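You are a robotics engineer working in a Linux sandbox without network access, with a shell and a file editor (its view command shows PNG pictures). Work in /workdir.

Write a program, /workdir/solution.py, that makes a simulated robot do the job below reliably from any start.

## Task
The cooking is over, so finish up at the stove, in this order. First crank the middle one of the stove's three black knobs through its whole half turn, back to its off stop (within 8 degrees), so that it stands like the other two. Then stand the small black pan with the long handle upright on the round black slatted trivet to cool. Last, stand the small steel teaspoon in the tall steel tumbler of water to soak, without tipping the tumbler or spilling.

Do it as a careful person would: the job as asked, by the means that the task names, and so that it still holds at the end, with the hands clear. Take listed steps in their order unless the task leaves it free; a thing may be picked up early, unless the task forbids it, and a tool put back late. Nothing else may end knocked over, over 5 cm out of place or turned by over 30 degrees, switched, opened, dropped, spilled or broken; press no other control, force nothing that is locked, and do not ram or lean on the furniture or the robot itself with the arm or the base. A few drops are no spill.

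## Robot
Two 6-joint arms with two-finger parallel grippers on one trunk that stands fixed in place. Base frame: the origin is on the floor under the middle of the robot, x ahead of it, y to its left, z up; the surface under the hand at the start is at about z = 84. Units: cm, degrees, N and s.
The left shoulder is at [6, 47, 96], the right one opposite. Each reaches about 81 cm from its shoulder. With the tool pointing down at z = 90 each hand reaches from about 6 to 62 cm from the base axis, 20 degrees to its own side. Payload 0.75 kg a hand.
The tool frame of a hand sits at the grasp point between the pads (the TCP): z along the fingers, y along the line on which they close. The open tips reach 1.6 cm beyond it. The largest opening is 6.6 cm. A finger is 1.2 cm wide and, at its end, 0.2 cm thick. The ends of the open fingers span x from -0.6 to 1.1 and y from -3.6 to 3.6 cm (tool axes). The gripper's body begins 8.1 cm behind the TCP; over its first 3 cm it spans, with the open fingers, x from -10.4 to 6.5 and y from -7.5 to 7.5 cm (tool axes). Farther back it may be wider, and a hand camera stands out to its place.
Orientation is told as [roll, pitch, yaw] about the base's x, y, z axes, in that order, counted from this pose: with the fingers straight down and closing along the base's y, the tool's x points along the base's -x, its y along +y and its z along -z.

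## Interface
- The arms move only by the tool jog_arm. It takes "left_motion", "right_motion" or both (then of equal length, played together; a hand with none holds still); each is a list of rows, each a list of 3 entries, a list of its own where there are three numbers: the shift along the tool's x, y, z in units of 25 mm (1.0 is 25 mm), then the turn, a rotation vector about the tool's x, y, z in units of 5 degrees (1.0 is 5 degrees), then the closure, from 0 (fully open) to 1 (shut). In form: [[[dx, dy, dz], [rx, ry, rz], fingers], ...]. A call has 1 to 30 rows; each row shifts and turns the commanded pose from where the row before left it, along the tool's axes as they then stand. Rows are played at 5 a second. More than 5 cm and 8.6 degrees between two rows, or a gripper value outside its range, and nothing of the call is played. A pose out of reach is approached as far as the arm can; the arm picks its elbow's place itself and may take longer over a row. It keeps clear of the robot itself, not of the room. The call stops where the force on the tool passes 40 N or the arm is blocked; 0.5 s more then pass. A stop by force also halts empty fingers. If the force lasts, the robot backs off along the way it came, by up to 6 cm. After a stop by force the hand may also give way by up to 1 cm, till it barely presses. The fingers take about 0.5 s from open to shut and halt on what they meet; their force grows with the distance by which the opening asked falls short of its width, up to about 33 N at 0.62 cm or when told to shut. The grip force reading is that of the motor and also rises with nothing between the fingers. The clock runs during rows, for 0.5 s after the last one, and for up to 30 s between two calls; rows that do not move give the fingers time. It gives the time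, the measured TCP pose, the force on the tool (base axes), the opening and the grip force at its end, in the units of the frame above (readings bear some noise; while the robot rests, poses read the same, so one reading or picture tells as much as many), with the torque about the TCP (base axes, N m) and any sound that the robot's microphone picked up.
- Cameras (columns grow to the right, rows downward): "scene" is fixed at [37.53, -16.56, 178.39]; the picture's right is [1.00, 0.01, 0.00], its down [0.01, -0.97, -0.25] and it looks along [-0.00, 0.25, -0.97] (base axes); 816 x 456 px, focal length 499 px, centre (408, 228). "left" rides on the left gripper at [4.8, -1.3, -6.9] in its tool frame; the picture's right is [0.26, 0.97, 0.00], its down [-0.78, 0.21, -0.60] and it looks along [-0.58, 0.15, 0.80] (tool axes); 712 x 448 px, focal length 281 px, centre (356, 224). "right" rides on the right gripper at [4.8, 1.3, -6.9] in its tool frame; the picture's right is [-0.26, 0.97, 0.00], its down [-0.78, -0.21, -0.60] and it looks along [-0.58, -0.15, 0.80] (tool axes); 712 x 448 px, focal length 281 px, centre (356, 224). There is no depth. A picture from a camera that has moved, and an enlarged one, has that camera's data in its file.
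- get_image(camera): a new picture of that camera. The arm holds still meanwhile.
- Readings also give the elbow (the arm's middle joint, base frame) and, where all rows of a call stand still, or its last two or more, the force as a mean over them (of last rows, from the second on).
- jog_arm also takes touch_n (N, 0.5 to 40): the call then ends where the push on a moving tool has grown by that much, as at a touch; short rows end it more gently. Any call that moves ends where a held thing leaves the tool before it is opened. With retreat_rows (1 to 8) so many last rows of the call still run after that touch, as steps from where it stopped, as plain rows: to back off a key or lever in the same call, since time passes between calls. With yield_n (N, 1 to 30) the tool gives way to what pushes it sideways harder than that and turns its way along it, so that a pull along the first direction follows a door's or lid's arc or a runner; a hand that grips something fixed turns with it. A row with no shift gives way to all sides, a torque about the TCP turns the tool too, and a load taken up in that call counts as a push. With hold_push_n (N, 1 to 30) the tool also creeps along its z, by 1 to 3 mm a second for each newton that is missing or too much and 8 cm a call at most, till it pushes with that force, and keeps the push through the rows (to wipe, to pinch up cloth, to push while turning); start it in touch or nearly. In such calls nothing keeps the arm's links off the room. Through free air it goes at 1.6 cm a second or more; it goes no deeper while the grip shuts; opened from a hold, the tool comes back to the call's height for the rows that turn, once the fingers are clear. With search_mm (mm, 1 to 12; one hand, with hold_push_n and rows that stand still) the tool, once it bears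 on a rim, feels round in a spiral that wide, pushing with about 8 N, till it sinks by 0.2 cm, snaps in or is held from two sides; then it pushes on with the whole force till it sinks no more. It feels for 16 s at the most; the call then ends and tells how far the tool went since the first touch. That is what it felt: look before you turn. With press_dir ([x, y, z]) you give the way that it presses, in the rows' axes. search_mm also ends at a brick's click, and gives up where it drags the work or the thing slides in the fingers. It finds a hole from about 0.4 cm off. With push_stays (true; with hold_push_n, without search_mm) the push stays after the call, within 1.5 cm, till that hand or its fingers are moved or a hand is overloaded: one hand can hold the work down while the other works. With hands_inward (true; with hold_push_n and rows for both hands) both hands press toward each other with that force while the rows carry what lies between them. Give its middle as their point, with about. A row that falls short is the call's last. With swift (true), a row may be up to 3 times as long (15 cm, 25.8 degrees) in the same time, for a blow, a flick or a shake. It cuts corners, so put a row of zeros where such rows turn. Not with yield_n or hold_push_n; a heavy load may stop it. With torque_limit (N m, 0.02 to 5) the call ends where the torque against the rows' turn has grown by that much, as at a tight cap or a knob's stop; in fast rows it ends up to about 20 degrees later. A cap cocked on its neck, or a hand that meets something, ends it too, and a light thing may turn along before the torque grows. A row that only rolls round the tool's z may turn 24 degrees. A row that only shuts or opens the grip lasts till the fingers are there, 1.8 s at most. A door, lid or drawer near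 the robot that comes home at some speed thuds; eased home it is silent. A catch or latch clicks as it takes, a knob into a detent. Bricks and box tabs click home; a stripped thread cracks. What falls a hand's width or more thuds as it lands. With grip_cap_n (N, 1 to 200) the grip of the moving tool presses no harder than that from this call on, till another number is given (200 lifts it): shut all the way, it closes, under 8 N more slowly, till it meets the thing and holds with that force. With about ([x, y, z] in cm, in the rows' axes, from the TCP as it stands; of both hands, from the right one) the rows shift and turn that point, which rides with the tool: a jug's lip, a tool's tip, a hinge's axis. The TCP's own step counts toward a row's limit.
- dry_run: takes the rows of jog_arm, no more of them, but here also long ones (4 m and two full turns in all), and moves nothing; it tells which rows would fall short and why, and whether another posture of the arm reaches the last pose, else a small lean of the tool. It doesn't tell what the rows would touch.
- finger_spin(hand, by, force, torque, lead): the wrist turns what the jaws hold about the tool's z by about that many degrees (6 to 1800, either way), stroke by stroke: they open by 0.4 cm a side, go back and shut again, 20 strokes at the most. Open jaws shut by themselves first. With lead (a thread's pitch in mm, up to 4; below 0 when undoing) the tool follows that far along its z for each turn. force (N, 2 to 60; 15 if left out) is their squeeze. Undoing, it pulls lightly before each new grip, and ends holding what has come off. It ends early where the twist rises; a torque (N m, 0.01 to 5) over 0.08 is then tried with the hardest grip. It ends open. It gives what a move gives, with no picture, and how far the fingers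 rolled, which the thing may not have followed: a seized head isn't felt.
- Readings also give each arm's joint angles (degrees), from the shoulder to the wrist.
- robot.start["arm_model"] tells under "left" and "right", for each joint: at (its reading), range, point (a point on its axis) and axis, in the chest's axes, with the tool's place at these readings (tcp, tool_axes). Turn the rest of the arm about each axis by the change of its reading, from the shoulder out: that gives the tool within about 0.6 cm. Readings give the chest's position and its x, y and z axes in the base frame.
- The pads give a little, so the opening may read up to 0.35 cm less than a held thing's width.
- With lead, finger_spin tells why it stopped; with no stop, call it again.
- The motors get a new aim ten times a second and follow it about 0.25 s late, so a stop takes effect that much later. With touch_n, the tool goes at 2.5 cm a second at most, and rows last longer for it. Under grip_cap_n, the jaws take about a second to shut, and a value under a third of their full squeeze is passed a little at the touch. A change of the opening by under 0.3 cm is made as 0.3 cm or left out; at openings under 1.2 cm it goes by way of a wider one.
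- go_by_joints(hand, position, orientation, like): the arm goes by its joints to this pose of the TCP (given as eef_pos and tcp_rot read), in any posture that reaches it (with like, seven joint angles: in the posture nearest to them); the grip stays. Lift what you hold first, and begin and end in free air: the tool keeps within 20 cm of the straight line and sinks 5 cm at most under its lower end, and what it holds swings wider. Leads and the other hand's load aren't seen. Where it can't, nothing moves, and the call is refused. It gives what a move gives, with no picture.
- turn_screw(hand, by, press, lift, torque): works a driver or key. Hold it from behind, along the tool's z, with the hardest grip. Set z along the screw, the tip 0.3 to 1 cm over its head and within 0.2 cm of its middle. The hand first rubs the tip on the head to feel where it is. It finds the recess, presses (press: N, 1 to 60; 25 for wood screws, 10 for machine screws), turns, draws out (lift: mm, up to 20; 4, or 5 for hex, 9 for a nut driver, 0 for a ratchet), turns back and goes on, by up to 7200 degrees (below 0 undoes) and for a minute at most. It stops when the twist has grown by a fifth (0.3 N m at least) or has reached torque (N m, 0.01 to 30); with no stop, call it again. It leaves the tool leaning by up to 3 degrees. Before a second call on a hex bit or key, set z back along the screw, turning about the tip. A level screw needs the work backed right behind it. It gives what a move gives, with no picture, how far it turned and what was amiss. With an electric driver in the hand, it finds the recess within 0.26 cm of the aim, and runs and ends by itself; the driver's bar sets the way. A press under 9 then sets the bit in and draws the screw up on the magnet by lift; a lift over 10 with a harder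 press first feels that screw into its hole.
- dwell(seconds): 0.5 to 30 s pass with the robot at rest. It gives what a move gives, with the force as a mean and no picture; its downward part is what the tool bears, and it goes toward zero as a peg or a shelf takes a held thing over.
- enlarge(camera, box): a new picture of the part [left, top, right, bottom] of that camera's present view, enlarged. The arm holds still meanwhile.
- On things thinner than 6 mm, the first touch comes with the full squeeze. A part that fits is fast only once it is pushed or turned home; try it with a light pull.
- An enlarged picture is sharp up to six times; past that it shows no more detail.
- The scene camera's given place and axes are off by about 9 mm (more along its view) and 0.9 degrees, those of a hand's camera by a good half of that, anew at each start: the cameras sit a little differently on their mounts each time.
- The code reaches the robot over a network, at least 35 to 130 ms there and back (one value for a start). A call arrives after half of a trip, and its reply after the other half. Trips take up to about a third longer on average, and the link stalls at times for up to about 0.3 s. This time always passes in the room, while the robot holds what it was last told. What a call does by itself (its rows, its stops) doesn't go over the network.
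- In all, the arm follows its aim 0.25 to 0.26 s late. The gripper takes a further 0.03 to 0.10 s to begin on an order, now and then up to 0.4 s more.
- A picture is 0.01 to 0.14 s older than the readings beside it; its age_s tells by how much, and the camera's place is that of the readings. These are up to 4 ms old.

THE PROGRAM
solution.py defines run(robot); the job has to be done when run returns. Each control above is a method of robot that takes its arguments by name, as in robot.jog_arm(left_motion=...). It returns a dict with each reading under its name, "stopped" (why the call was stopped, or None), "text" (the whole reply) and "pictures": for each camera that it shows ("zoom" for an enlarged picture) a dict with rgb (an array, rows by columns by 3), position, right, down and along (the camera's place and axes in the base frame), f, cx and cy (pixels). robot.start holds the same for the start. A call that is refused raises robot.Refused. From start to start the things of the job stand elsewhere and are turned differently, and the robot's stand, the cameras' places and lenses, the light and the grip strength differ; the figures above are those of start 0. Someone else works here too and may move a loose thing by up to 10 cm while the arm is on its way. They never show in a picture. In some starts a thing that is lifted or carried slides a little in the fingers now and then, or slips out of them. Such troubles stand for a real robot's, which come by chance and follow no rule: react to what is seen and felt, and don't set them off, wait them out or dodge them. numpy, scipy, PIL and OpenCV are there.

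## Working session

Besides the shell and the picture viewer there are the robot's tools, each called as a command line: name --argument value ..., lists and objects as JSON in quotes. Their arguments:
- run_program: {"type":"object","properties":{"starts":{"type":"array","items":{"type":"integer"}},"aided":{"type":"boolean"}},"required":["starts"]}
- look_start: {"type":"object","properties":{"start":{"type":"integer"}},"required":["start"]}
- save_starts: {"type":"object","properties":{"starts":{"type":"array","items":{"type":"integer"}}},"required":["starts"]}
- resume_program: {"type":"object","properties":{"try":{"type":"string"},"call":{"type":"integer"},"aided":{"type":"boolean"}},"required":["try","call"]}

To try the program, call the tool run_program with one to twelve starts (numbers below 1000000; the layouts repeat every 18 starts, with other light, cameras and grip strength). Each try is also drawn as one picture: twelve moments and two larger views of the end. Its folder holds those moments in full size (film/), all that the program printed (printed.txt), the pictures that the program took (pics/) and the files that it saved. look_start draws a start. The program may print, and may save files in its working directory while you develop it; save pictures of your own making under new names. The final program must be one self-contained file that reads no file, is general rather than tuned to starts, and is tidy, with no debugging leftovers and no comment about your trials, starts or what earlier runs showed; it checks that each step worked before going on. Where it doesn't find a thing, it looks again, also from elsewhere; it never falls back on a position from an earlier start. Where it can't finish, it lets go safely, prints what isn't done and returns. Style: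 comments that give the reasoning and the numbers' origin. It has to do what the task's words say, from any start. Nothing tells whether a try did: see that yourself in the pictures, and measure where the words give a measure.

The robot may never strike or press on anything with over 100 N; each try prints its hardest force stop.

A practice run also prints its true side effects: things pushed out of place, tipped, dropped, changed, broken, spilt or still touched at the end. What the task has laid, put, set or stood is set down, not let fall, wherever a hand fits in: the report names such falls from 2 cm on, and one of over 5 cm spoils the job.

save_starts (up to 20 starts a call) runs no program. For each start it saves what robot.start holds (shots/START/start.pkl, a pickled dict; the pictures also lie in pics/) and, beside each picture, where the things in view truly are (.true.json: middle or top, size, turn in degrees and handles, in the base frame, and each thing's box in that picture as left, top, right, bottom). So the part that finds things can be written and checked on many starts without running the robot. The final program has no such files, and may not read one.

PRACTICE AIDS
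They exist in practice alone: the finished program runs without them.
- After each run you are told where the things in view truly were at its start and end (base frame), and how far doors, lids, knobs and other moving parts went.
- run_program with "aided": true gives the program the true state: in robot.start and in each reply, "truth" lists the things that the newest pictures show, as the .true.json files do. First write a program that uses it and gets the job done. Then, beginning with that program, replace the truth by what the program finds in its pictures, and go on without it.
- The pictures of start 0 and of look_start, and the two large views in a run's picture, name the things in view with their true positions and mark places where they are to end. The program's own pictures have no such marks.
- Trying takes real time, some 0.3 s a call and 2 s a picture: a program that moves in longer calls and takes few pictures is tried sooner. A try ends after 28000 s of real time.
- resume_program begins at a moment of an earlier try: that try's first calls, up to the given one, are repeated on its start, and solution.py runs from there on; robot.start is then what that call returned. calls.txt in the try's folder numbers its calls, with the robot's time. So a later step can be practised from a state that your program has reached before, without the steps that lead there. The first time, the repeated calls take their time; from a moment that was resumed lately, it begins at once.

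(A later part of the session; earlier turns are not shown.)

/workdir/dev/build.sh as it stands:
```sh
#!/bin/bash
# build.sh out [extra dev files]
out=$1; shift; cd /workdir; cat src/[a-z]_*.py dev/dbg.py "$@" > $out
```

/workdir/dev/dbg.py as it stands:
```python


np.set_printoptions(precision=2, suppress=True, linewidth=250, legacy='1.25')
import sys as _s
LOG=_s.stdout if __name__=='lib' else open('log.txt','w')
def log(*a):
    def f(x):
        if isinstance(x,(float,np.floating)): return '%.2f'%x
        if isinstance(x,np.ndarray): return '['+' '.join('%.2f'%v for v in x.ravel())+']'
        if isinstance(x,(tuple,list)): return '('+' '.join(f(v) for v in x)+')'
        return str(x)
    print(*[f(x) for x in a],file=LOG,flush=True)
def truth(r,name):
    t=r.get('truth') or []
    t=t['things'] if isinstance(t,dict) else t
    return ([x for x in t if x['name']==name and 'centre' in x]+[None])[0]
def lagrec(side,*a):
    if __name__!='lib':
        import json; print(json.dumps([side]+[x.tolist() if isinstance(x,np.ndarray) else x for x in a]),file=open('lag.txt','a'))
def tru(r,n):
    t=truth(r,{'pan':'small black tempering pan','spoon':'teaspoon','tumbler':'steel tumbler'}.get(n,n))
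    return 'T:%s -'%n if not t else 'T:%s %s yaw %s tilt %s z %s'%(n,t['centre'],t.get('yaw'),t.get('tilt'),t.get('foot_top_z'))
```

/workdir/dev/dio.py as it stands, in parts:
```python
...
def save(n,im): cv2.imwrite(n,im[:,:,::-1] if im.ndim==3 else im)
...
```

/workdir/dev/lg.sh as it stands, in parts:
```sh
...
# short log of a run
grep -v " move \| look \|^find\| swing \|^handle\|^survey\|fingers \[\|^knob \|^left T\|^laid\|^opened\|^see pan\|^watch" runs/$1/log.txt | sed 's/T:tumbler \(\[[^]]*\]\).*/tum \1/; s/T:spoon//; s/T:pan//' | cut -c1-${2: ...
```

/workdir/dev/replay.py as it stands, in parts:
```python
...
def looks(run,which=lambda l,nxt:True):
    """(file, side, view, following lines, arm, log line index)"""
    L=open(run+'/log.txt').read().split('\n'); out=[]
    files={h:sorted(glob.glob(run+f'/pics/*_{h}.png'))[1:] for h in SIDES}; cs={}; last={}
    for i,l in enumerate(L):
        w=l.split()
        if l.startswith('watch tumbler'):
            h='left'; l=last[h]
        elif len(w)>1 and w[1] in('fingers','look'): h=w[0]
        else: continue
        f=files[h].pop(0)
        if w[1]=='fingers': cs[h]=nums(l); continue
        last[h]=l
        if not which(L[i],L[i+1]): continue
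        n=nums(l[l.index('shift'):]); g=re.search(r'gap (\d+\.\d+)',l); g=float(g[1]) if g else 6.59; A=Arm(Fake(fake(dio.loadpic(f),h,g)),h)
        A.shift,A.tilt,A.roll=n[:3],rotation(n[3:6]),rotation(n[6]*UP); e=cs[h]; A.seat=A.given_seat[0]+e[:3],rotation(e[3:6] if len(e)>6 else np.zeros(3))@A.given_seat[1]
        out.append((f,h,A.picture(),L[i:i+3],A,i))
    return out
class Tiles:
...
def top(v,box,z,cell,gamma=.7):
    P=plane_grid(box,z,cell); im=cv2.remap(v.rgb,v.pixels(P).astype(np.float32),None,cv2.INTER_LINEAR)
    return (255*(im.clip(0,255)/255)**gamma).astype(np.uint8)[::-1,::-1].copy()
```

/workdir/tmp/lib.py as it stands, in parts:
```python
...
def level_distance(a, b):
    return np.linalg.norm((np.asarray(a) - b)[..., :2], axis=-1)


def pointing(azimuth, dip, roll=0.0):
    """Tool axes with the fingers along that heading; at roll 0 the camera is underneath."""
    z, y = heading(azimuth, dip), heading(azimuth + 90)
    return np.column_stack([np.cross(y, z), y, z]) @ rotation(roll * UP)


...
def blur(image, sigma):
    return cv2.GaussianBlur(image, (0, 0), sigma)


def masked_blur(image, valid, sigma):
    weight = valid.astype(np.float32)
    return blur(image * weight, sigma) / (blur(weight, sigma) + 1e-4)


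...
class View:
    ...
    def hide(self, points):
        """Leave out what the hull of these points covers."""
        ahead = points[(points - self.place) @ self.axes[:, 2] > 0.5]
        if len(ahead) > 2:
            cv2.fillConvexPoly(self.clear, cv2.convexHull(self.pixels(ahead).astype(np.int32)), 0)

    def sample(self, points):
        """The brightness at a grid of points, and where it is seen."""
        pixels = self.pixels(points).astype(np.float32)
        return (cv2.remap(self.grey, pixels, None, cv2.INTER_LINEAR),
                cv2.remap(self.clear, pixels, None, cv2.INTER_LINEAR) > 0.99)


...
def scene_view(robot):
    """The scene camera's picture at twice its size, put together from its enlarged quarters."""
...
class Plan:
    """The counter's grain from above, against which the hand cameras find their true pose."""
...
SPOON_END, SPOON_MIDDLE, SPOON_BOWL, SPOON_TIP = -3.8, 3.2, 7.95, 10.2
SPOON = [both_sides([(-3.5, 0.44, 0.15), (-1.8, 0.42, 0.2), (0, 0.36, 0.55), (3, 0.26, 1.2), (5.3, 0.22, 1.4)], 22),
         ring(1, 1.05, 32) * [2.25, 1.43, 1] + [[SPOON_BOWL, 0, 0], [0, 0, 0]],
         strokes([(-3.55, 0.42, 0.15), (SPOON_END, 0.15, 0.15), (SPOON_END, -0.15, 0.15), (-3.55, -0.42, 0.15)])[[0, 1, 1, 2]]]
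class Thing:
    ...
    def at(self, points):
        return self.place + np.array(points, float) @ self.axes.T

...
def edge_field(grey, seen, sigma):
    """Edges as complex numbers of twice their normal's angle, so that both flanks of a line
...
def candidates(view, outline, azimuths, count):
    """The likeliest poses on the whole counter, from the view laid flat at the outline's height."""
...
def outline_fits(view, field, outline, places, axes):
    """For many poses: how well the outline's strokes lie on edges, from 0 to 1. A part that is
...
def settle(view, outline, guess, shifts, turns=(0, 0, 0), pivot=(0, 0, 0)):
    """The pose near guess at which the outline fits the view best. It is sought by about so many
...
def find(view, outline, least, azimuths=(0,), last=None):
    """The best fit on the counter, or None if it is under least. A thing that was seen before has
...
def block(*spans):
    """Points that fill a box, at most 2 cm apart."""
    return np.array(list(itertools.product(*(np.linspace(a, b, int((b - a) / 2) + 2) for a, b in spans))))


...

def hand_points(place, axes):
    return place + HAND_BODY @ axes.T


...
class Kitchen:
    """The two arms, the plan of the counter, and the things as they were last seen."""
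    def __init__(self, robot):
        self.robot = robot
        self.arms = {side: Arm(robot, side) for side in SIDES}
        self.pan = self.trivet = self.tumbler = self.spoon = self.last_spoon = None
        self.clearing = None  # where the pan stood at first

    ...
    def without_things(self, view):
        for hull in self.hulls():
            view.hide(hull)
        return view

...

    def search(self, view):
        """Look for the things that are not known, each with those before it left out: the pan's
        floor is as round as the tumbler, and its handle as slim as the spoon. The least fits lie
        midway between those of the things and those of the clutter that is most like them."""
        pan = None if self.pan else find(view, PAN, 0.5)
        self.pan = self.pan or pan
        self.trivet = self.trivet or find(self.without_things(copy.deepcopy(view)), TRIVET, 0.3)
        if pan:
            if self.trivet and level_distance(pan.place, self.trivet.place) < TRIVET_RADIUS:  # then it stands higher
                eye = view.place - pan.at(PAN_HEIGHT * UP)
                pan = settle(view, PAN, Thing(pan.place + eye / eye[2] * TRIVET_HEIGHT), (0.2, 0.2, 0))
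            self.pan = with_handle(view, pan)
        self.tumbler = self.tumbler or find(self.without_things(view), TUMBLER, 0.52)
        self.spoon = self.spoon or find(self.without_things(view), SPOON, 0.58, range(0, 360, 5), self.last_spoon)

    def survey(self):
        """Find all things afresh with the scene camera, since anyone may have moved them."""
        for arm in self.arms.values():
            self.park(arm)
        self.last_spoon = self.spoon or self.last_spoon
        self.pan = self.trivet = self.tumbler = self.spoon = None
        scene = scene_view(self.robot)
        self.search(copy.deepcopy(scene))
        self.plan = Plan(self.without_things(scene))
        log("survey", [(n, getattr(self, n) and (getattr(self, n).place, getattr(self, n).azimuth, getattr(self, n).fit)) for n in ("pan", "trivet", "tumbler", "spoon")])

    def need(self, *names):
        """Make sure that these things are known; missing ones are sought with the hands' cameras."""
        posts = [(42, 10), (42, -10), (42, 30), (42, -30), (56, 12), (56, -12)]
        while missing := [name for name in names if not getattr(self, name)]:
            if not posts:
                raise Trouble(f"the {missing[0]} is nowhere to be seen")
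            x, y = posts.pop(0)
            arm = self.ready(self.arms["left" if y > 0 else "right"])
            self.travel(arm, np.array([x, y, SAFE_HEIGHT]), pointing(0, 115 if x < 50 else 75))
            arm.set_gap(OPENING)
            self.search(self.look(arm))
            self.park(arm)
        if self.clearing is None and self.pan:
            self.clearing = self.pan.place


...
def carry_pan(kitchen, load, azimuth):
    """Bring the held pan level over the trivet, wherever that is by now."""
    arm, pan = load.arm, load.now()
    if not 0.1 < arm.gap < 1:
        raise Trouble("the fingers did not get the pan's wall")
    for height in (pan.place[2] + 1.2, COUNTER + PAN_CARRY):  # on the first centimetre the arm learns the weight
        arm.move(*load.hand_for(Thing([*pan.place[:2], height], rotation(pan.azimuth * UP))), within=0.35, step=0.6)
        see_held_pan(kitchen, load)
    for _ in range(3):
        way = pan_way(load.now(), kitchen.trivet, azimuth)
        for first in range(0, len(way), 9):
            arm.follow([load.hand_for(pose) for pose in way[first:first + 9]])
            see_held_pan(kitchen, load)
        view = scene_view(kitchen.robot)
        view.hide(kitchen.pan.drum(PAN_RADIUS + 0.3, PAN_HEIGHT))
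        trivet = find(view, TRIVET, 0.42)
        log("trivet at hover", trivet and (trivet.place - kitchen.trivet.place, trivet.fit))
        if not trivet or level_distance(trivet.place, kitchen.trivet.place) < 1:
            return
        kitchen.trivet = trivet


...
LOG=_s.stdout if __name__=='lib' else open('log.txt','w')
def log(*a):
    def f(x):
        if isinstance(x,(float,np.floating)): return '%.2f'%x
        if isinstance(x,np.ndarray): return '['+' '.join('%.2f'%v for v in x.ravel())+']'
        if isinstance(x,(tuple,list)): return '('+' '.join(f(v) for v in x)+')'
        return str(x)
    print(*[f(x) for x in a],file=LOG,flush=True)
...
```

View /workdir/tmp/m.png

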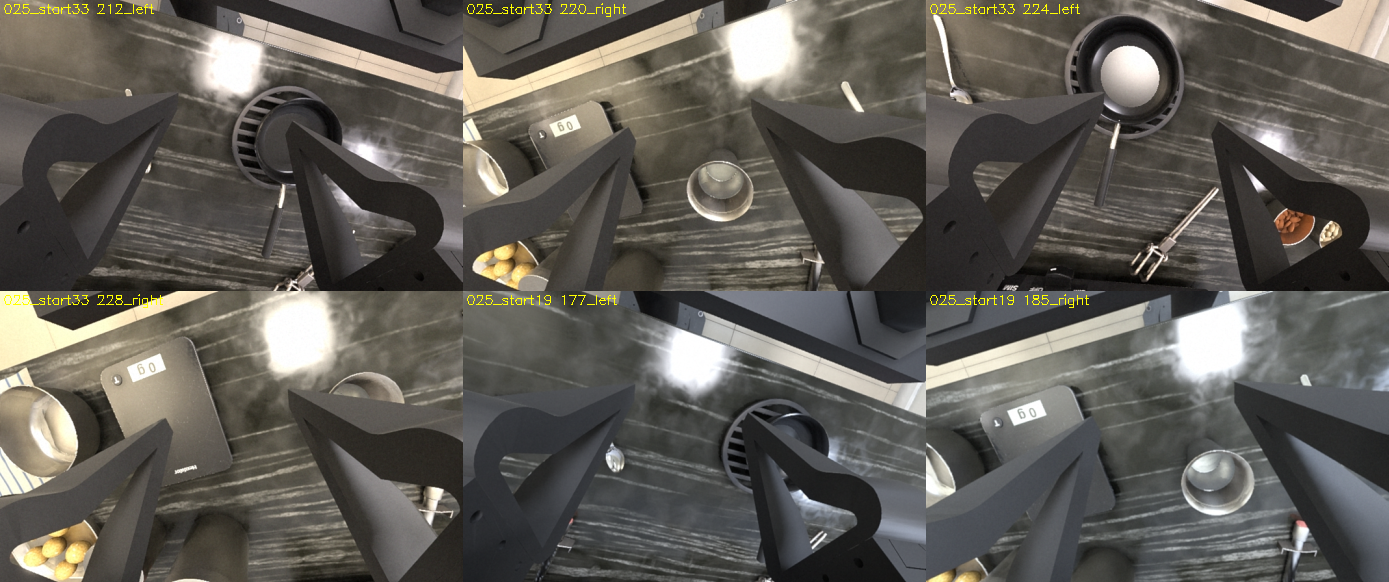

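```bash
cd /workdir && python3 - <<'E'
def sub(f,a,b,n=1):
    s=open(f).read(); assert s.count(a)>=1,(f,a); open(f,'w').write(s.replace(a,b,n))
sub('src/c_view.py','''    def sample(self, points):''','''    def hide_unchanged(self, earlier):
        """Leave out what an earlier view from the same place shows alike, but for 12 pixels round each change."""
        change = self.grey - earlier.grey
        changed = (np.abs(blur(change, 1.5) - blur(change, 12)) > 0.08) & (self.clear > 0)  # well over the grain
        self.clear *= cv2.dilate(changed.astype(np.float32), np.ones((25, 25))) + (earlier.clear == 0) > 0

    def sample(self, points):''')
sub('src/g_kitchen.py','''    def search(self, view):
        """Look for the things that are not known, each with those before it left out: the pan's
        floor is as round as the tumbler, and its handle as slim as the spoon. The least fits lie
        midway between those of the things and those of the clutter that is most like them."""''','''    def search(self, view, earlier=None):
        """Look for the things that are not known, each with those before it left out: the pan's
        floor is as round as the tumbler, and its handle as slim as the spoon. The least fits lie
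        midway between those of the things and those of the clutter that is most like them."""''')
sub('src/g_kitchen.py','''        self.spoon = self.spoon or find(self.without_things(view), SPOON, 0.58, range(0, 360, 5), self.last_spoon)
''','''        self.without_things(view)
        if earlier:  # in the lamp's glare the spoon fits no better than streaks of the grain do
            view.hide_unchanged(earlier)
        self.spoon = self.spoon or find(view, SPOON, 0.4 if earlier else 0.63, range(0, 360, 5), self.last_spoon)
''')
sub('src/g_kitchen.py','''        self.last_spoon = self.spoon or self.last_spoon
        self.pan = self.trivet = self.tumbler = self.spoon = None
        scene = scene_view(self.robot)
        self.search(copy.deepcopy(scene))
        self.plan = Plan(self.without_things(scene))
''','''        self.pan = self.trivet = self.tumbler = self.spoon = None
        scene = scene_view(self.robot)
        self.search(copy.deepcopy(scene), self.backdrop)
        self.plan = Plan(self.without_things(scene))
        if self.spoon:
            scene.hide(self.spoon.at(block((SPOON_END - 1, SPOON_TIP + 1), (-2.2, 2.2), (0, 1))))
            self.last_spoon, self.backdrop = self.spoon, scene
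''')
sub('src/g_kitchen.py','''        self.pan = self.trivet = self.tumbler = self.spoon = self.last_spoon = None
''','''        self.pan = self.trivet = self.tumbler = self.spoon = None
        self.last_spoon = self.backdrop = None  # the scene camera's last sight of the spoon, and of all else
''')
sub('src/g_kitchen.py','''        posts = [(42, 10), (42, -10), (42, 30), (42, -30), (56, 12), (56, -12)]
''','''        posts = list(itertools.product((32, 44, 24, 38, 50), (15, -15)))  # each shows the next 20 cm past the fingers
''')
sub('src/g_kitchen.py','pointing(0, 115 if x < 50 else 75)','pointing(0, 72)')
E
dev/build.sh tmp/lib.py; cat > tmp/ts.py <<'E'
import sys; sys.path[:0]=['dev','tmp']
from replay import *
from PIL import Image
import io
ims=[]
for run in sys.argv[1:]:
    run='runs/'+run
    L=open(run+'/log.txt').read().split('\n'); kinds=[l for l in L if l.startswith('survey') or l.startswith('trivet at')]
    K=Kitchen.__new__(Kitchen); K.last_spoon=K.backdrop=None; K.arms={}; out=[]
    for k,l in list(enumerate(kinds))[1:8]:
        if not l.startswith('survey'): continue
        K.robot=Tiles(run,k); lib.LOG=io.StringIO(); K.survey(); out.append([x for x in lib.LOG.getvalue().split('\n') if x.startswith('find')][-1][5:].replace('(','').replace(')',''))
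    print(run,*out,sep='\n   ',flush=True)
E
python3 tmp/ts.py 025_start19 025_start33 025_start22 025_start24 > tmp/o1 2>&1 & python3 tmp/ts.py 024_start1 024_start13 024_start3 025_start32 >tmp/o2 2>&1; wait; cat tmp/o1 tmp/o2
```

```text
runs/025_start19
   [56.38 4.40] 0.88 [57.20 52.42] 0.59
   [56.38 4.40] 0.88 [56.36 4.53] 0.75
   [40.16 5.75] 0.49 [27.95 16.47] 0.37
   [40.16 5.74] 0.50 [28.17 6.12] 0.34
   [40.16 5.74] 0.49 [43.55 6.59] 0.32
   [40.16 5.74] 0.50 [25.62 -4.81] 0.32
runs/025_start33
   [54.82 -2.80] 0.80 [66.69 -6.07] 0.47
   [54.82 -2.79] 0.80 [54.80 -2.19] 0.60
   [54.82 -2.80] 0.80 [54.81 -2.26] 0.60
   [47.50 -3.13] 0.69 [47.50 -3.13] 0.69
   [38.98 1.36] 0.50 [27.15 10.53] 0.43
   [38.94 1.52] 0.51 [26.44 16.92] 0.49
runs/025_start22
   [55.93 -1.02] 0.88 [61.90 44.83] 0.55
   [55.93 -1.02] 0.88 [55.92 -0.44] 0.56
   [39.84 3.02] 0.63 [41.82 3.57] 0.38
   [39.84 3.02] 0.61 [41.82 3.57] 0.38
   [39.83 3.02] 0.61 [41.82 3.57] 0.38
   [39.83 3.01] 0.61 [41.82 3.56] 0.38
runs/025_start24
   [55.42 -3.25] 0.83 [40.98 -35.36] 0.51
   [55.40 -3.28] 0.83 [55.43 -2.74] 0.60
   [38.83 1.01] 0.80 [40.93 1.85] 0.45
   [26.67 18.20] 0.44 [46.51 -1.05] 0.40
runs/024_start1
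   [55.95 1.95] 0.91 [56.69 1.91] 0.55
   [55.95 1.95] 0.91 [55.97 2.55] 0.58
   [55.94 1.95] 0.91 [56.00 2.18] 0.70
   [51.78 6.15] 0.81 [27.78 15.56] 0.59
   [39.87 3.49] 0.68 [27.75 18.52] 0.49
   [25.71 15.74] 0.54 [25.25 13.18] 0.50
runs/024_start13
   [52.40 2.71] 0.86 [58.74 -3.99] 0.45
   [52.38 2.71] 0.86 [52.42 1.96] 0.58
   [35.76 7.30] 0.77 [34.46 6.87] 0.44
   [24.70 17.40] 0.45 [25.66 25.52] 0.36
   [24.66 16.62] 0.48 [25.56 24.43] 0.44
   [24.71 16.56] 0.48 [24.31 14.74] 0.42
runs/024_start3
   [54.22 -0.76] 0.89 [59.24 46.44] 0.53
   [54.21 -0.76] 0.89 [54.34 -6.66] 0.43
   [51.33 -8.10] 0.90 [51.30 -7.40] 0.58
   [44.20 -8.19] 0.80 [47.67 -11.13] 0.44
   [38.02 4.00] 0.75 [32.86 -32.75] 0.42
   [24.56 17.34] 0.45 [25.90 21.08] 0.35
runs/025_start32
   [59.69 3.11] 0.88 [71.66 -0.51] 0.53
   [59.69 3.11] 0.88 [59.72 3.57] 0.59
   [41.01 4.05] 0.70 [47.12 4.46] 0.41
   [51.66 3.84] 0.37 [31.42 20.53] 0.34
```

```bash
cd /workdir && cat > tmp/ts2.py <<'E'
import sys; sys.path[:0]=['dev','tmp']
from replay import *
from PIL import Image
lib.LOG=open('/dev/null','w'); ims=[]
for run,a,b in (('024_start1',-2,-1),('025_start33',-3,-2)):
    run='runs/'+run; n=len(glob.glob(run+'/pics/*_zoom.png'))//4
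    A,B=scene(run,n+a),scene(run,n+b); o=B.rgb.copy()
    ch=B.grey-A.grey; ch=np.abs(blur(ch,1.5)-blur(ch,12))
    r=[top(B,(20,-25,70,45),84.5,.12,1)]; B.rgb=np.dstack([ch*1500]*3); r.append(top(B,(20,-25,70,45),84.5,.12,1)); ims.append(np.hstack(r))
Image.fromarray(np.vstack(ims)).save('tmp/m.png')
E
python3 tmp/ts2.py
```

```text
(no output)
```

View /workdir/tmp/m.png

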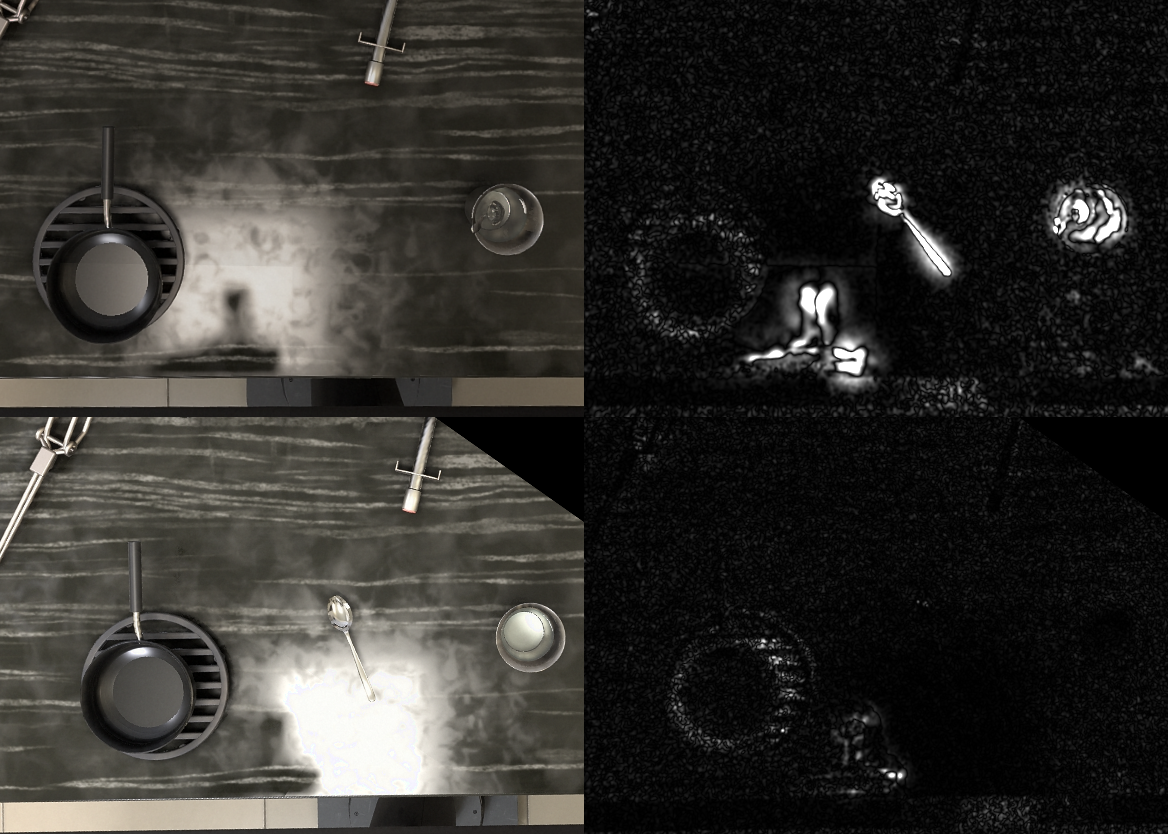

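```bash
cd /workdir && python3 - <<'E'
def sub(f,a,b,n=1):
    s=open(f).read(); assert s.count(a)>=1,(f,a); open(f,'w').write(s.replace(a,b,n))
sub('src/g_kitchen.py','''        if self.spoon:
            scene.hide(''','''        if self.spoon and self.spoon.fit > SURE_SPOON:
            scene.hide(''')
sub('src/g_kitchen.py','0.4 if earlier else 0.63','0.4 if earlier else SURE_SPOON')
sub('src/g_kitchen.py','''

def hand_points(''','''SURE_SPOON = 0.63           # a fit that nothing else on the counter reaches


def hand_points(''')
E
sed -i 's/^SAFE_HEIGHT\(.*\)SURE_SPOON/SAFE_HEIGHT\1\nSURE_SPOON/' src/g_kitchen.py; grep -n "SURE_SPOON =\|^SAFE_H" src/g_kitchen.py; dev/build.sh tmp/lib.py; cat > tmp/ts.py <<'E'
import sys; sys.path[:0]=['dev','tmp']
from replay import *
lib.LOG=open('/dev/null','w')
def parts(v,t):
    scale=v.focal/np.linalg.norm(t.place-v.place); field=edge_field(v.grey,v.clear>0,np.clip(scale/14,.8,2))
    return np.array([outline_fits(v,field,[p],t.place[None],t.axes[None])[0] for p in SPOON])
f0=lib.find
def find(view,outline,least,az=(0,),last=None):
    if outline is SPOON:
        c=sorted([settle(view,SPOON,g,(.3,.3,0),(0,0,2)) for g in candidates(view,SPOON,az,8) if not last or level_distance(g.place,last.place)<32],key=lambda t:-t.fit)
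        c=c[:1]+[t for t in c if level_distance(t.place,c[0].place)>3][:1]
        d=copy.deepcopy(view); d.grey=d.grey-(K.backdrop.grey if K.backdrop else 0)
        print('   ',*['%s %.2f %s d%.2f |'%(t.place[:2].round(),t.fit,parts(view,t),settle(d,SPOON,t,(.05,.05,0)).fit) for t in c],flush=True)
        return c[0] if c and c[0].fit>least else None
    return f0(view,outline,least,az,last)
lib.find=find
for run in sys.argv[1:]:
    run='runs/'+run; print(run)
    L=open(run+'/log.txt').read().split('\n'); kinds=[l for l in L if l.startswith('survey') or l.startswith('trivet at')]
    K=Kitchen.__new__(Kitchen); K.last_spoon=K.backdrop=None; K.arms={}; out=[]
    for k,l in list(enumerate(kinds))[3:8]:
        if not l.startswith('survey'): continue
        K.robot=Tiles(run,k); K.survey()
E
python3 tmp/ts.py 025_start19 025_start33 025_start22 025_start24 > tmp/o1 2>&1 & python3 tmp/ts.py 024_start1 024_start13 024_start3 025_start32 >tmp/o2 2>&1; wait; cat tmp/o1 tmp/o2
```

```text
16:SAFE_HEIGHT = COUNTER + 21  # where the hand passes over the tumbler with the spoon in it
17:SURE_SPOON = 0.63           # a fit that nothing else on the counter reaches
runs/025_start19
    [56.  4.] 0.88 [0.95 0.8  0.86] d0.88 | [57. 52.] 0.58 [0.81 0.24 0.81] d0.59 |
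    [40.  6.] 0.49 [0.6  0.53 0.  ] d0.49 | [28. 16.] 0.37 [0.6  0.24 0.  ] d0.03 |
    [40.  6.] 0.50 [0.61 0.54 0.  ] d0.49 | [28.  6.] 0.34 [0.39 0.41 0.  ] d0.13 |
    [40.  6.] 0.49 [0.6  0.54 0.  ] d0.48 | [29. 19.] 0.41 [0.66 0.25 0.  ] d0.05 |
    [40.  6.] 0.50 [0.61 0.55 0.  ] d0.49 | [29. 19.] 0.39 [0.59 0.28 0.  ] d0.04 |
runs/025_start33
    [55. -3.] 0.80 [0.94 0.59 0.93] d0.80 | [58. 42.] 0.47 [0.59 0.32 0.55] d0.48 |
    [48. -3.] 0.69 [0.85 0.68 0.22] d0.66 | [27. 10.] 0.41 [ 0.71 -0.05  0.74] d0.22 |
    [39.  1.] 0.50 [ 0.53  0.64 -0.  ] d0.50 | [27. 11.] 0.43 [0.7  0.   0.72] d0.08 |
    [39.  2.] 0.51 [0.51 0.68 0.  ] d0.49 | [24. 17.] 0.42 [0.48 0.51 0.  ] d0.13 |
runs/025_start22
    [56. -1.] 0.88 [0.96 0.76 0.94] d0.88 | [62. 45.] 0.55 [0.91 0.06 0.72] d0.55 |
    [40.  3.] 0.63 [0.72 0.66 0.25] d0.61 | [28. 13.] 0.37 [0.6  0.   0.63] d0.18 |
    [40.  3.] 0.61 [0.7  0.66 0.19] d0.02 | [46.  5.] 0.33 [ 0.5  -0.01  0.75] d0.01 |
    [40.  3.] 0.61 [0.7  0.66 0.2 ] d0.02 | [26. 12.] 0.39 [0.67 0.   0.58] d0.12 |
    [40.  3.] 0.61 [0.7  0.66 0.19] d0.02 | [46.  5.] 0.33 [ 0.49 -0.02  0.78] d0.01 |
runs/025_start24
    [55. -3.] 0.83 [0.96 0.66 0.85] d0.83 | [ 41. -35.] 0.51 [0.75 0.17 0.68] d0.51 |
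    [39.  1.] 0.80 [0.76 0.83 0.88] d0.79 | [45.  3.] 0.39 [ 0.62 -0.04  0.87] d0.34 |
    [27. 18.] 0.44 [0.53 0.47 0.08] d0.06 | [47. -1.] 0.40 [0.59 0.32 0.  ] d0.03 |
runs/024_start1
    [56.  2.] 0.91 [0.97 0.83 0.94] d0.91 | [64. 45.] 0.49 [0.49 0.34 0.89] d0.49 |
    [52.  6.] 0.81 [0.85 0.72 0.93] d0.82 | [28. 16.] 0.59 [0.66 0.41 0.9 ] d0.23 |
    [40.  3.] 0.68 [0.8  0.51 0.78] d0.68 | [28. 19.] 0.49 [0.73 0.16 0.64] d0.10 |
    [26. 16.] 0.54 [0.52 0.49 0.74] d0.18 | [27. 21.] 0.47 [0.86 0.11 0.24] d0.11 |
runs/024_start13
    [52.  3.] 0.86 [0.97 0.71 0.93] d0.86 | [58. -4.] 0.45 [0.66 0.13 0.66] d0.45 |
    [36.  7.] 0.77 [0.87 0.62 0.82] d0.76 | [25. 18.] 0.43 [0.51 0.4  0.24] d0.06 |
    [25. 17.] 0.45 [0.63 0.26 0.37] d0.19 | [26. 26.] 0.36 [0.51 0.27 0.14] d0.12 |
    [25. 17.] 0.48 [0.69 0.21 0.57] d0.24 | [26. 24.] 0.40 [0.49 0.24 0.59] d0.20 |
    [25. 17.] 0.48 [0.7  0.25 0.41] d0.20 | [26. 24.] 0.42 [0.48 0.26 0.67] d0.20 |
runs/024_start3
    [54. -1.] 0.89 [0.97 0.79 0.91] d0.89 | [59. 46.] 0.53 [0.91 0.26 0.04] d0.53 |
    [51. -8.] 0.90 [0.96 0.82 0.91] d0.87 | [ 51. -15.] 0.44 [0.53 0.21 0.81] d0.39 |
    [44. -8.] 0.80 [0.95 0.58 0.96] d0.76 | [ 48. -11.] 0.44 [0.5  0.25 0.74] d0.31 |
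    [38.  4.] 0.75 [0.86 0.59 0.85] d0.74 | [ 33. -33.] 0.42 [0.59 0.13 0.67] d0.06 |
    [25. 17.] 0.45 [0.53 0.22 0.86] d0.18 | [26. 21.] 0.35 [0.53 0.   0.75] d0.13 |
runs/025_start32
    [60.  3.] 0.88 [0.96 0.79 0.9 ] d0.88 | [72. -1.] 0.52 [0.71 0.19 0.84] d0.52 |
    [41.  4.] 0.70 [0.67 0.69 0.82] d0.68 | [47.  4.] 0.41 [0.51 0.13 0.89] d0.41 |
    [52.  4.] 0.37 [0.64 0.   0.52] d0.07 | [31. 21.] 0.34 [ 0.74 -0.    0.  ] d0.08 |
```

```bash
cd /workdir && python3 - <<'E'
def sub(f,a,b,n=1):
    s=open(f).read(); assert s.count(a)>=1,(f,a); open(f,'w').write(s.replace(a,b,n))
s=open('src/c_view.py').read(); a=s.index('    def hide_unchanged'); b=s.index('    def sample(self')
open('src/c_view.py','w').write(s[:a]+s[b:])
s=open('src/g_kitchen.py').read(); a=s.index('        self.without_things(view)\n        if earlier'); b=s.index('    def survey')
s=s[:a]+'''        if backdrop is not None:  # in the lamp's glare the spoon fits no better than streaks of the grain
            view.grey -= backdrop
        self.spoon = self.spoon or find(self.without_things(view), SPOON, 0.63 if backdrop is None else 0.38,
                                        range(0, 360, 5), self.last_spoon)

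'''+s[b:]
open('src/g_kitchen.py','w').write(s)
sub('src/g_kitchen.py','def search(self, view, earlier=None):','def search(self, view, backdrop=None):')
sub('src/g_kitchen.py','SURE_SPOON = 0.63           # a fit that nothing else on the counter reaches\n','')
sub('src/g_kitchen.py','''        if self.spoon and self.spoon.fit > SURE_SPOON:''','''        if self.spoon and self.spoon.fit > 0.6:''')
sub('src/g_kitchen.py','''            self.last_spoon, self.backdrop = self.spoon, scene
''','''            self.last_spoon = self.spoon
            self.backdrop = (scene.grey - masked_blur(scene.grey, scene.clear > 0, 30)) * scene.clear
''')
sub('src/g_kitchen.py',"# the scene camera's last sight of the spoon, and of all else","# the scene camera's last sure sight of the spoon, and of all else")
E
dev/build.sh tmp/lib.py; cat > tmp/ts.py <<'E'
import sys; sys.path[:0]=['dev','tmp']
from replay import *
lib.LOG=open('/dev/null','w')
f0=lib.find
def find(view,outline,least,az=(0,),last=None):
    if outline is SPOON:
        c=sorted([settle(view,SPOON,g,(.3,.3,0),(0,0,2)) for g in candidates(view,SPOON,az,8) if not last or level_distance(g.place,last.place)<32],key=lambda t:-t.fit)
        c=c[:1]+[t for t in c if level_distance(t.place,c[0].place)>3][:1]
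        print(*['%s %.2f'%(t.place[:2].round().astype(int),t.fit) for t in c],end=' | ',flush=True)
        return c[0] if c and c[0].fit>least else None
    return f0(view,outline,least,az,last)
lib.find=find
for run in sys.argv[1:]:
    run='runs/'+run; print('\n',run)
    L=open(run+'/log.txt').read().split('\n'); kinds=[l for l in L if l.startswith('survey') or l.startswith('trivet at')]
    K=Kitchen.__new__(Kitchen); K.last_spoon=K.backdrop=None; K.arms={}; out=[]
    for k,l in list(enumerate(kinds))[:8]:
        if not l.startswith('survey'): continue
        K.robot=Tiles(run,k); K.survey()
E
python3 tmp/ts.py 025_start19 025_start33 025_start22 025_start24 > tmp/o1 2>&1 & python3 tmp/ts.py 024_start1 024_start13 024_start3 025_start32 >tmp/o2 2>&1; wait; cat tmp/o1 tmp/o2
```

```text
 runs/025_start19
[56  4] 0.88 [57 52] 0.58 | [56  4] 0.88 [56 -1] 0.35 | [56  4] 0.88 [45  0] 0.46 | [40  6] 0.48 [45  7] 0.33 | [40  6] 0.48 [45  7] 0.33 | [40  6] 0.49 [45  7] 0.32 | [40  6] 0.49 [45  7] 0.33 | 
 runs/025_start33
[55 -3] 0.80 [61 -9] 0.49 | [55 -3] 0.80 [55 -7] 0.43 | [55 -3] 0.80 [55 -7] 0.41 | [55 -3] 0.80 [55 -7] 0.41 | [48 -3] 0.70 [48 -9] 0.38 | [39  1] 0.50 [47 -5] 0.31 | [39  1] 0.50 [47 -2] 0.31 | 
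 runs/025_start22
[56 -1] 0.88 [62 45] 0.54 | [56 -1] 0.88 [56 -6] 0.38 | [56 -1] 0.88 [56 -6] 0.37 | [40  3] 0.61 [46  5] 0.32 | [40  3] 0.61 [46  5] 0.33 | [40  3] 0.61 [46  5] 0.33 | [40  3] 0.61 [46  5] 0.33 | 
 runs/025_start24
[55 -3] 0.83 [ 41 -35] 0.51 | [55 -3] 0.83 [55 -9] 0.42 | [55 -3] 0.83 [52 26] 0.42 | [39  1] 0.79 [45  3] 0.35 | [47  5] 0.27 [47 -3] 0.12 | 
 runs/024_start1
[56  2] 0.91 [26 23] 0.48 | [56  2] 0.91 [57 -3] 0.46 | [56  2] 0.91 [56 -4] 0.46 | [56  2] 0.91 [56 -4] 0.46 | [52  6] 0.82 [52  0] 0.39 | [40  4] 0.69 [51  7] 0.41 | [28 15] 0.31 [28 11] 0.23 | 
 runs/024_start13
[52  3] 0.86 [58 -4] 0.44 | [52  3] 0.86 [53 -3] 0.39 | [52  3] 0.86 [52 -3] 0.42 | [36  7] 0.76 [42 10] 0.43 | [44 12] 0.28 [26 25] 0.20 | [28 21] 0.25 [26 24] 0.24 | [26 24] 0.24 [26 20] 0.23 | 
 runs/024_start3
[54 -1] 0.89 [59 46] 0.54 | [54 -1] 0.89 [54 -7] 0.42 | [54 -1] 0.89 [54 -7] 0.43 | [51 -8] 0.87 [ 52 -14] 0.38 | [44 -8] 0.79 [ 52 -16] 0.48 | [38  4] 0.74 [44  6] 0.39 | [25 20] 0.26 [25 13] 0.22 | 
 runs/025_start32
[60  3] 0.88 [72 -1] 0.52 | [60  3] 0.88 [60 -3] 0.43 | [60  3] 0.88 [60 -3] 0.42 | [41  4] 0.69 [46  5] 0.36 | [52  3] 0.26 [52  8] 0.18 | 
```

```bash
cd /workdir && dev/build.sh solution.py; cat runs/02[2-5]*/log.txt | grep "^see spoon" | awk '{print $3}' | sort | uniq -c | awk '{printf "%s:%s ",$2,$1}'; echo; grep "^see spoon 0.[0-4]" runs/02[2-5]*/log.txt | grep -v "024_start13\|025_start22" | cut -c1-150; for r in runs/025*; do echo $r $(grep -c "^stroke" $r/log.txt) $(grep "^stroke" $r/log.txt | awk '{print $(NF-1)}' | tr '\n' ' ') "|" $(grep "^slide" $r/log.txt | awk '$2>0.03{print $2,$3}' | tr '\n' ' ') "|" $(grep "^hanging\|^down\|^stands" $r/log.txt | cut -c1-60 | tr '\n' ' '); done | cut -c1-330;  grep "gripped\|held pan\|set down\|opened\|TROUBLE\|pan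 plan" runs/025_start33/log.txt | head -14 | cut -c1-200
```

```text
0.35:3 0.36:1 0.37:2 0.40:3 0.41:1 0.43:2 0.45:1 0.46:1 0.47:1 0.48:3 0.49:1 0.50:1 0.51:1 0.52:2 0.53:1 0.55:1 0.57:1 0.61:2 0.62:1 0.63:1 0.64:1 0.65:1 0.66:2 0.67:5 0.68:8 0.69:6 0.70:3 0.71:6 0.72:3 0.73:2 0.74:7 0.75:3 0.76:7 0.77:4 0.78:5 0.79:6 0.80:5 0.81:8 0.82:3 0.83:5 0.84:4 0.85:5 0.86:2 0.87:3 0.89:1 0.90:1 
runs/023_start1/log.txt:see spoon 0.36 [0.25 0.39 0.08] -53.54 10.61 T:spoon [51.3, -0.9, 84.7] yaw -71.0 tilt 18 z [83.6, 85.9]
runs/023_start3/log.txt:see spoon 0.35 [0.64 0.86 -0.00] -94.65 -19.51 T:spoon [46.1, -1.1, 84.7] yaw -86.0 tilt 18 z [83.6, 85.9]
runs/024_start1/log.txt:see spoon 0.35 [0.22 0.61 0.06] -89.92 -22.84 T:spoon [50.8, 4.2, 84.7] yaw -90.0 tilt 18 z [83.6, 85.9]
runs/024_start3/log.txt:see spoon 0.37 [0.22 0.94 0.04] -91.62 -20.94 T:spoon [52.4, -12.3, 84.7] yaw -88.0 tilt 0 z [84.0, 85.4]
runs/024_start6/log.txt:see spoon 0.37 [0.27 0.65 0.03] -91.63 -22.64 T:spoon [50.0, -1.3, 84.7] yaw -85.0 tilt 13 z [83.7, 85.8]
runs/025_start31/log.txt:see spoon 0.43 [1.44 1.22 -0.10] -99.26 -19.96 T:spoon [56.4, 5.4, 84.7] yaw -91.0 tilt 0 z [84.0, 85.4]
runs/025_start33/log.txt:see spoon 0.35 [0.25 1.07 0.02] -89.79 -21.72 T:spoon [47.7, -5.5, 84.7] yaw -85.0 tilt 18 z [83.6, 85.9]
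runs/025_start19 4 4.07 2.90 2.31 4.88 | 0.10 1.27 |
runs/025_start20 3 4.07 2.39 4.90 | | hanging 0.68 ((0.41 [0.09 0.07 14.08] [-0.00 -0.01 -0.00])) down 0.68 [0.05 0.16 0.56] (0.40 4.40 -1.00) T:spoon [43.9, stands [0.85 0.28 0.89 0.26 0.89 0.21 0.28 0.92 0.20 0.84 0.
runs/025_start22 3 4.22 2.26 4.70 | 0.08 0.52 0.10 0.49 0.05 0.48 0.06 0.53 0.04 0.60 |
runs/025_start23 3 4.36 2.24 4.77 | 0.18 0.75 0.16 0.60 0.17 0.70 0.16 0.75 0.05 0.58 | hanging 0.68 ((0.46 [-0.24 -0.07 13.64] [0.00 -0.32 -0.00])) down 0.68 [0.21 0.11 0.42] (1.70 1.00 -1.60) T:spoon [43.9, stands [0.85 0.71 0.87 0.44 0.90 0.31 0.61 0.34 0.66 0.79 0.
runs/025_start24 3 4.24 2.23 4.71 | 0.17 1.11 0.04 1.82 0.05 1.22 | hanging 0.68 ((0.51 [0.17 -0.08 13.68] [0.00 -0.16 0.00])) T down 0.68 [0.07 0.06 0.65] (4.00 4.40 -0.40) T:spoon [43.3, stands [0.94 0.29 0.92 0.33 0.54 0.35 0.54 0.30 0.40 0.87 0.
runs/025_start31 3 4.37 2.24 4.83 | 0.04 0.53 | hanging 0.68 ((0.44 [-0.20 0.26 14.84] [0.00 0.09 0.00])) T: down 0.68 [-0.11 0.01 0.38] (-1.20 -2.90 -2.30) T:spoon [43. stands [0.87 0.24 0.92 0.64 0.92 0.22 0.46 0.21 0.04 0.83 0.
runs/025_start32 3 4.40 2.18 4.42 | 0.09 1.41 | hanging 0.67 ((0.29 [0.86 0.19 14.63] [0.00 3.15 0.00])) T:s down 0.67 [0.06 -0.09 0.43] (-5.70 -9.40 -4.00) T:spoon [48. stands [0.92 0.34 0.94 0.37 0.73 0.52 0.70 0.91 0.38 0.88 0.
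runs/025_start33 3 4.45 2.21 4.67 | 0.04 0.57 0.05 0.63 0.04 1.62 0.13 -0.12 0.09 -0.35 |
pan plan 0 left (-1 0)
gripped 0.42 0.81 [0.17 -0.31 0.00] -87.39 T:pan [42.3, 0.6, 87.7] yaw -88.0 tilt 2 z [83.9, 91.5] T:tumbler [44.0, -17.0, 89.2] yaw -90.0 tilt 0 z [84.0, 94.4]
held pan 131.50 0.82 [42.33 4.84 84.89] [-0.00 -0.20 0.05] tilt 0.39 -87.19 gap 0.42 T:pan [42.4, 0.6, 88.6] yaw -88.0 tilt 2 z [84.8, 92.3]
held pan 134.30 0.81 [42.15 4.79 87.19] [-0.00 -0.17 0.06] tilt 0.23 -87.34 gap 0.42 T:pan [42.2, 0.6, 90.9] yaw -88.0 tilt 2 z [87.2, 94.7]
held pan 138.70 0.63 [39.65 12.27 87.50] [0.00 3.26 -3.42] tilt 3.09 -79.32 gap 0.00 T:pan [42.8, 7.6, 87.3] yaw -62.0 tilt 0 z [84.0, 90.7]
opened T:pan [42.8, 7.6, 87.3] yaw -62.0 tilt 0 z [84.0, 90.7] T:trivet [38.0, 28.0, 84.9] yaw -90.0 tilt 0 z [84.0, 85.8]
TROUBLE the pan has slipped in the fingers
pan plan 0 left (-1 0)
gripped 0.38 0.46 [-1.09 -0.30 0.00] -72.26 T:pan [42.2, 6.8, 88.2] yaw -67.0 tilt 4 z [84.0, 92.5] T:tumbler [44.0, -17.0, 89.2] yaw -90.0 tilt 0 z [84.0, 94.4]
held pan 173.70 0.49 [38.66 10.67 85.09] [-0.00 -1.34 -1.29] tilt 1.07 -73.92 gap 0.38 T:pan [42.1, 6.7, 89.2] yaw -67.0 tilt 4 z [85.0, 93.4]
held pan 176.90 0.54 [38.78 10.58 87.50] [-0.00 -3.08 -1.75] tilt 1.60 -72.74 gap 0.38 T:pan [42.4, 6.8, 91.3] yaw -66.0 tilt 3 z [87.3, 95.3]
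held pan 180.90 0.50 [38.39 17.30 87.41] [-0.00 -2.42 5.08] tilt 0.36 -52.17 gap 0.38 T:pan [42.8, 14.2, 90.6] yaw -53.0 tilt 11 z [86.0, 95.2]
held pan 184.80 0.51 [36.55 23.33 87.28] [-0.00 -2.17 4.90] tilt 0.46 -19.72 gap 0.38 T:pan [42.9, 23.6, 90.6] yaw -20.0 tilt 11 z [86.0, 95.2]
held pan 187.40 0.50 [36.14 25.52 87.20] [-0.00 -1.51 3.96] tilt 1.04 -0.95 gap 0.38 T:pan [42.8, 28.3, 90.7] yaw 0.0 tilt 11 z [86.1, 95.4]
```

```bash
cd /workdir && for s in 19 24 32 23; do echo "== $s"; grep "^gripped\|held pan\|set down\|opened\|^slide" runs/025_start$s/log.txt | sed 's/T:tumbler.*//; s/T:trivet.*//; s/held pan [0-9.]* /h /' | cut -c1-170; done; grep "set down\|opened" runs/025_start33/log.txt | cut -c1-150
```

```text
== 19
gripped 0.42 0.44 [-0.48 0.57 0.00] -94.66 T:pan [42.1, 5.1, 87.9] yaw -90.0 tilt 3 z [84.0, 91.8] 
h 0.68 [43.25 12.48 85.66] [0.00 -6.41 2.34] tilt 6.27 -92.71 gap 0.42 T:pan [41.9, 5.1, 88.8] yaw -91.0 tilt 3 z [84.9, 92.8]
slide 0.10 1.27
h 0.85 [43.37 12.78 87.86] [-0.00 -0.09 -0.21] tilt 0.78 -94.79 gap 0.42 T:pan [42.1, 4.5, 89.5] yaw -91.0 tilt 12 z [83.5, 95.5]
slide 0.01 -0.47
h 0.87 [41.58 19.65 87.00] [0.00 -0.24 -0.07] tilt 0.31 -84.99 gap 0.42 T:pan [41.5, 11.5, 88.6] yaw -81.0 tilt 13 z [82.4, 94.7]
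slide 0.02 0.21
h 0.81 [39.93 26.06 87.37] [0.00 -0.27 0.10] tilt 0.19 -54.92 gap 0.42 T:pan [43.1, 19.8, 89.0] yaw -52.0 tilt 13 z [83.0, 95.0]
slide -0.01 1.13
h 0.85 [38.27 32.96 87.55] [0.00 -0.35 -0.32] tilt 0.44 -7.07 gap 0.42 T:pan [43.8, 32.2, 89.1] yaw -3.0 tilt 13 z [83.1, 95.2]
slide -0.00 0.88
h 0.86 [37.68 33.96 87.48] [0.00 -0.36 0.42] tilt 0.36 0.66 gap 0.42 T:pan [43.2, 34.0, 89.1] yaw 4.0 tilt 12 z [83.1, 95.1]
slide -0.02 0.47
set down [0.12 -0.09 -0.04] T:pan [43.4, 33.8, 89.0] yaw 3.0 tilt 4 z [84.6, 93.4]
opened T:pan [43.1, 33.8, 89.1] yaw 3.0 tilt 0 z [85.8, 92.5] 
== 24
gripped 0.46 0.42 [-0.08 -0.77 0.00] -90.30 T:pan [42.2, 0.1, 87.6] yaw -89.0 tilt 1 z [83.9, 91.2] 
h 0.39 [42.06 3.88 85.02] [0.00 -0.19 0.03] tilt 0.43 -90.32 gap 0.45 T:pan [42.1, 0.0, 88.6] yaw -89.0 tilt 1 z [84.9, 92.2]
slide 0.17 1.11
h 0.60 [42.23 4.00 87.53] [0.00 0.05 0.35] tilt 0.29 -90.20 gap 0.45 T:pan [41.5, -0.1, 91.0] yaw -92.0 tilt 5 z [86.7, 95.4]
slide -0.01 0.99
h 0.58 [40.18 11.99 87.29] [0.00 0.04 0.37] tilt 0.42 -79.60 gap 0.45 T:pan [40.5, 7.8, 90.6] yaw -82.0 tilt 5 z [86.1, 95.2]
slide 0.04 1.82
h 0.57 [37.88 19.46 87.36] [0.00 0.02 0.31] tilt 0.48 -46.98 gap 0.45 T:pan [41.3, 16.4, 90.7] yaw -49.0 tilt 5 z [86.3, 95.1]
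slide 0.02 1.70
h 0.59 [36.29 26.20 87.46] [0.00 -0.00 0.21] tilt 0.82 -0.83 gap 0.45 T:pan [41.9, 27.1, 90.7] yaw -2.0 tilt 5 z [86.2, 95.3]
slide 0.05 1.22
set down [-0.10 -0.03 -0.04] T:pan [41.8, 26.9, 89.0] yaw -3.0 tilt 5 z [84.5, 93.5]
opened T:pan [41.5, 26.9, 89.1] yaw -2.0 tilt 0 z [85.8, 92.5] 
== 32
gripped 0.42 0.78 [0.26 -0.42 0.00] -87.04 T:pan [47.4, 5.4, 87.6] yaw -88.0 tilt 1 z [83.9, 91.3] 
h 0.78 [47.10 10.86 84.81] [-0.00 -0.18 -0.04] tilt 0.25 -86.86 gap 0.42 T:pan [47.3, 5.5, 88.5] yaw -88.0 tilt 1 z [84.8, 92.1]
slide 0.09 1.41
h 0.83 [46.56 10.70 87.13] [-0.00 0.02 0.09] tilt 1.18 -87.80 gap 0.42 T:pan [46.6, 5.4, 90.9] yaw -90.0 tilt 5 z [86.2, 95.5]
slide -0.00 0.22
h 0.79 [44.80 18.05 87.02] [-0.00 0.01 0.04] tilt 0.38 -76.62 gap 0.42 T:pan [45.7, 12.8, 90.8] yaw -78.0 tilt 5 z [86.3, 95.2]
slide -0.01 0.22
h 0.76 [42.70 25.40 87.39] [-0.00 -0.06 0.04] tilt 0.38 -45.70 gap 0.42 T:pan [46.4, 21.6, 91.1] yaw -47.0 tilt 5 z [86.7, 95.6]
slide 0.02 0.23
h 0.70 [41.00 32.22 87.09] [-0.00 -0.04 0.21] tilt 0.29 0.26 gap 0.42 T:pan [46.6, 32.5, 90.8] yaw -1.0 tilt 6 z [86.2, 95.4]
slide 0.03 1.16
set down [-0.23 -0.04 -0.29] T:pan [46.3, 32.6, 89.1] yaw 0.0 tilt 6 z [84.3, 93.9]
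opened T:pan [46.0, 32.8, 89.1] yaw 1.0 tilt 0 z [85.8, 92.5] 
== 23
gripped 0.42 0.49 [-0.10 -0.61 0.00] -90.11 T:pan [42.4, 0.4, 87.7] yaw -88.0 tilt 2 z [83.9, 91.6] 
h 0.48 [43.61 3.45 84.93] [0.00 -0.23 -0.00] tilt 0.22 -90.03 gap 0.42 T:pan [42.4, 0.4, 88.7] yaw -88.0 tilt 2 z [84.8, 92.6]
slide 0.18 0.75
h 0.51 [43.50 3.66 87.13] [0.00 -0.23 -0.23] tilt 0.81 -90.19 gap 0.42 T:pan [42.4, 0.5, 90.8] yaw -88.0 tilt 2 z [87.0, 94.5]
slide 0.16 0.60
h 0.50 [41.24 11.28 87.44] [0.00 -0.15 -0.24] tilt 0.44 -79.74 gap 0.42 T:pan [41.2, 8.2, 91.3] yaw -77.0 tilt 3 z [87.4, 95.3]
slide 0.17 0.70
h 0.48 [39.37 18.52 87.57] [0.00 -0.18 -0.00] tilt 0.47 -46.44 gap 0.42 T:pan [41.9, 17.2, 91.4] yaw -44.0 tilt 2 z [87.5, 95.3]
slide 0.16 0.75
h 0.46 [37.45 25.88 87.63] [-0.00 -0.59 2.70] tilt 1.03 2.77 gap 0.42 T:pan [41.5, 28.1, 91.5] yaw 3.0 tilt 3 z [87.6, 95.5]
slide 0.05 0.58
set down [-0.10 0.14 -0.16] T:pan [41.4, 28.1, 89.4] yaw 3.0 tilt 2 z [85.7, 93.2]
opened T:pan [41.5, 28.1, 89.1] yaw 2.0 tilt 0 z [85.8, 92.5] 
opened T:pan [42.8, 7.6, 87.3] yaw -62.0 tilt 0 z [84.0, 90.7] T:trivet [38.0, 28.0, 84.9] yaw -90.0 tilt 0 z [84.0, 85.8]
set down [0.22 0.01 0.08] T:pan [43.0, 28.2, 90.2] yaw -1.0 tilt 8 z [85.2, 95.1]
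opened T:pan [43.2, 28.3, 89.1] yaw -2.0 tilt 0 z [85.8, 92.5] T:trivet [38.0, 28.0, 84.9] yaw -90.0 tilt 0 z [84.0, 85.8]
```

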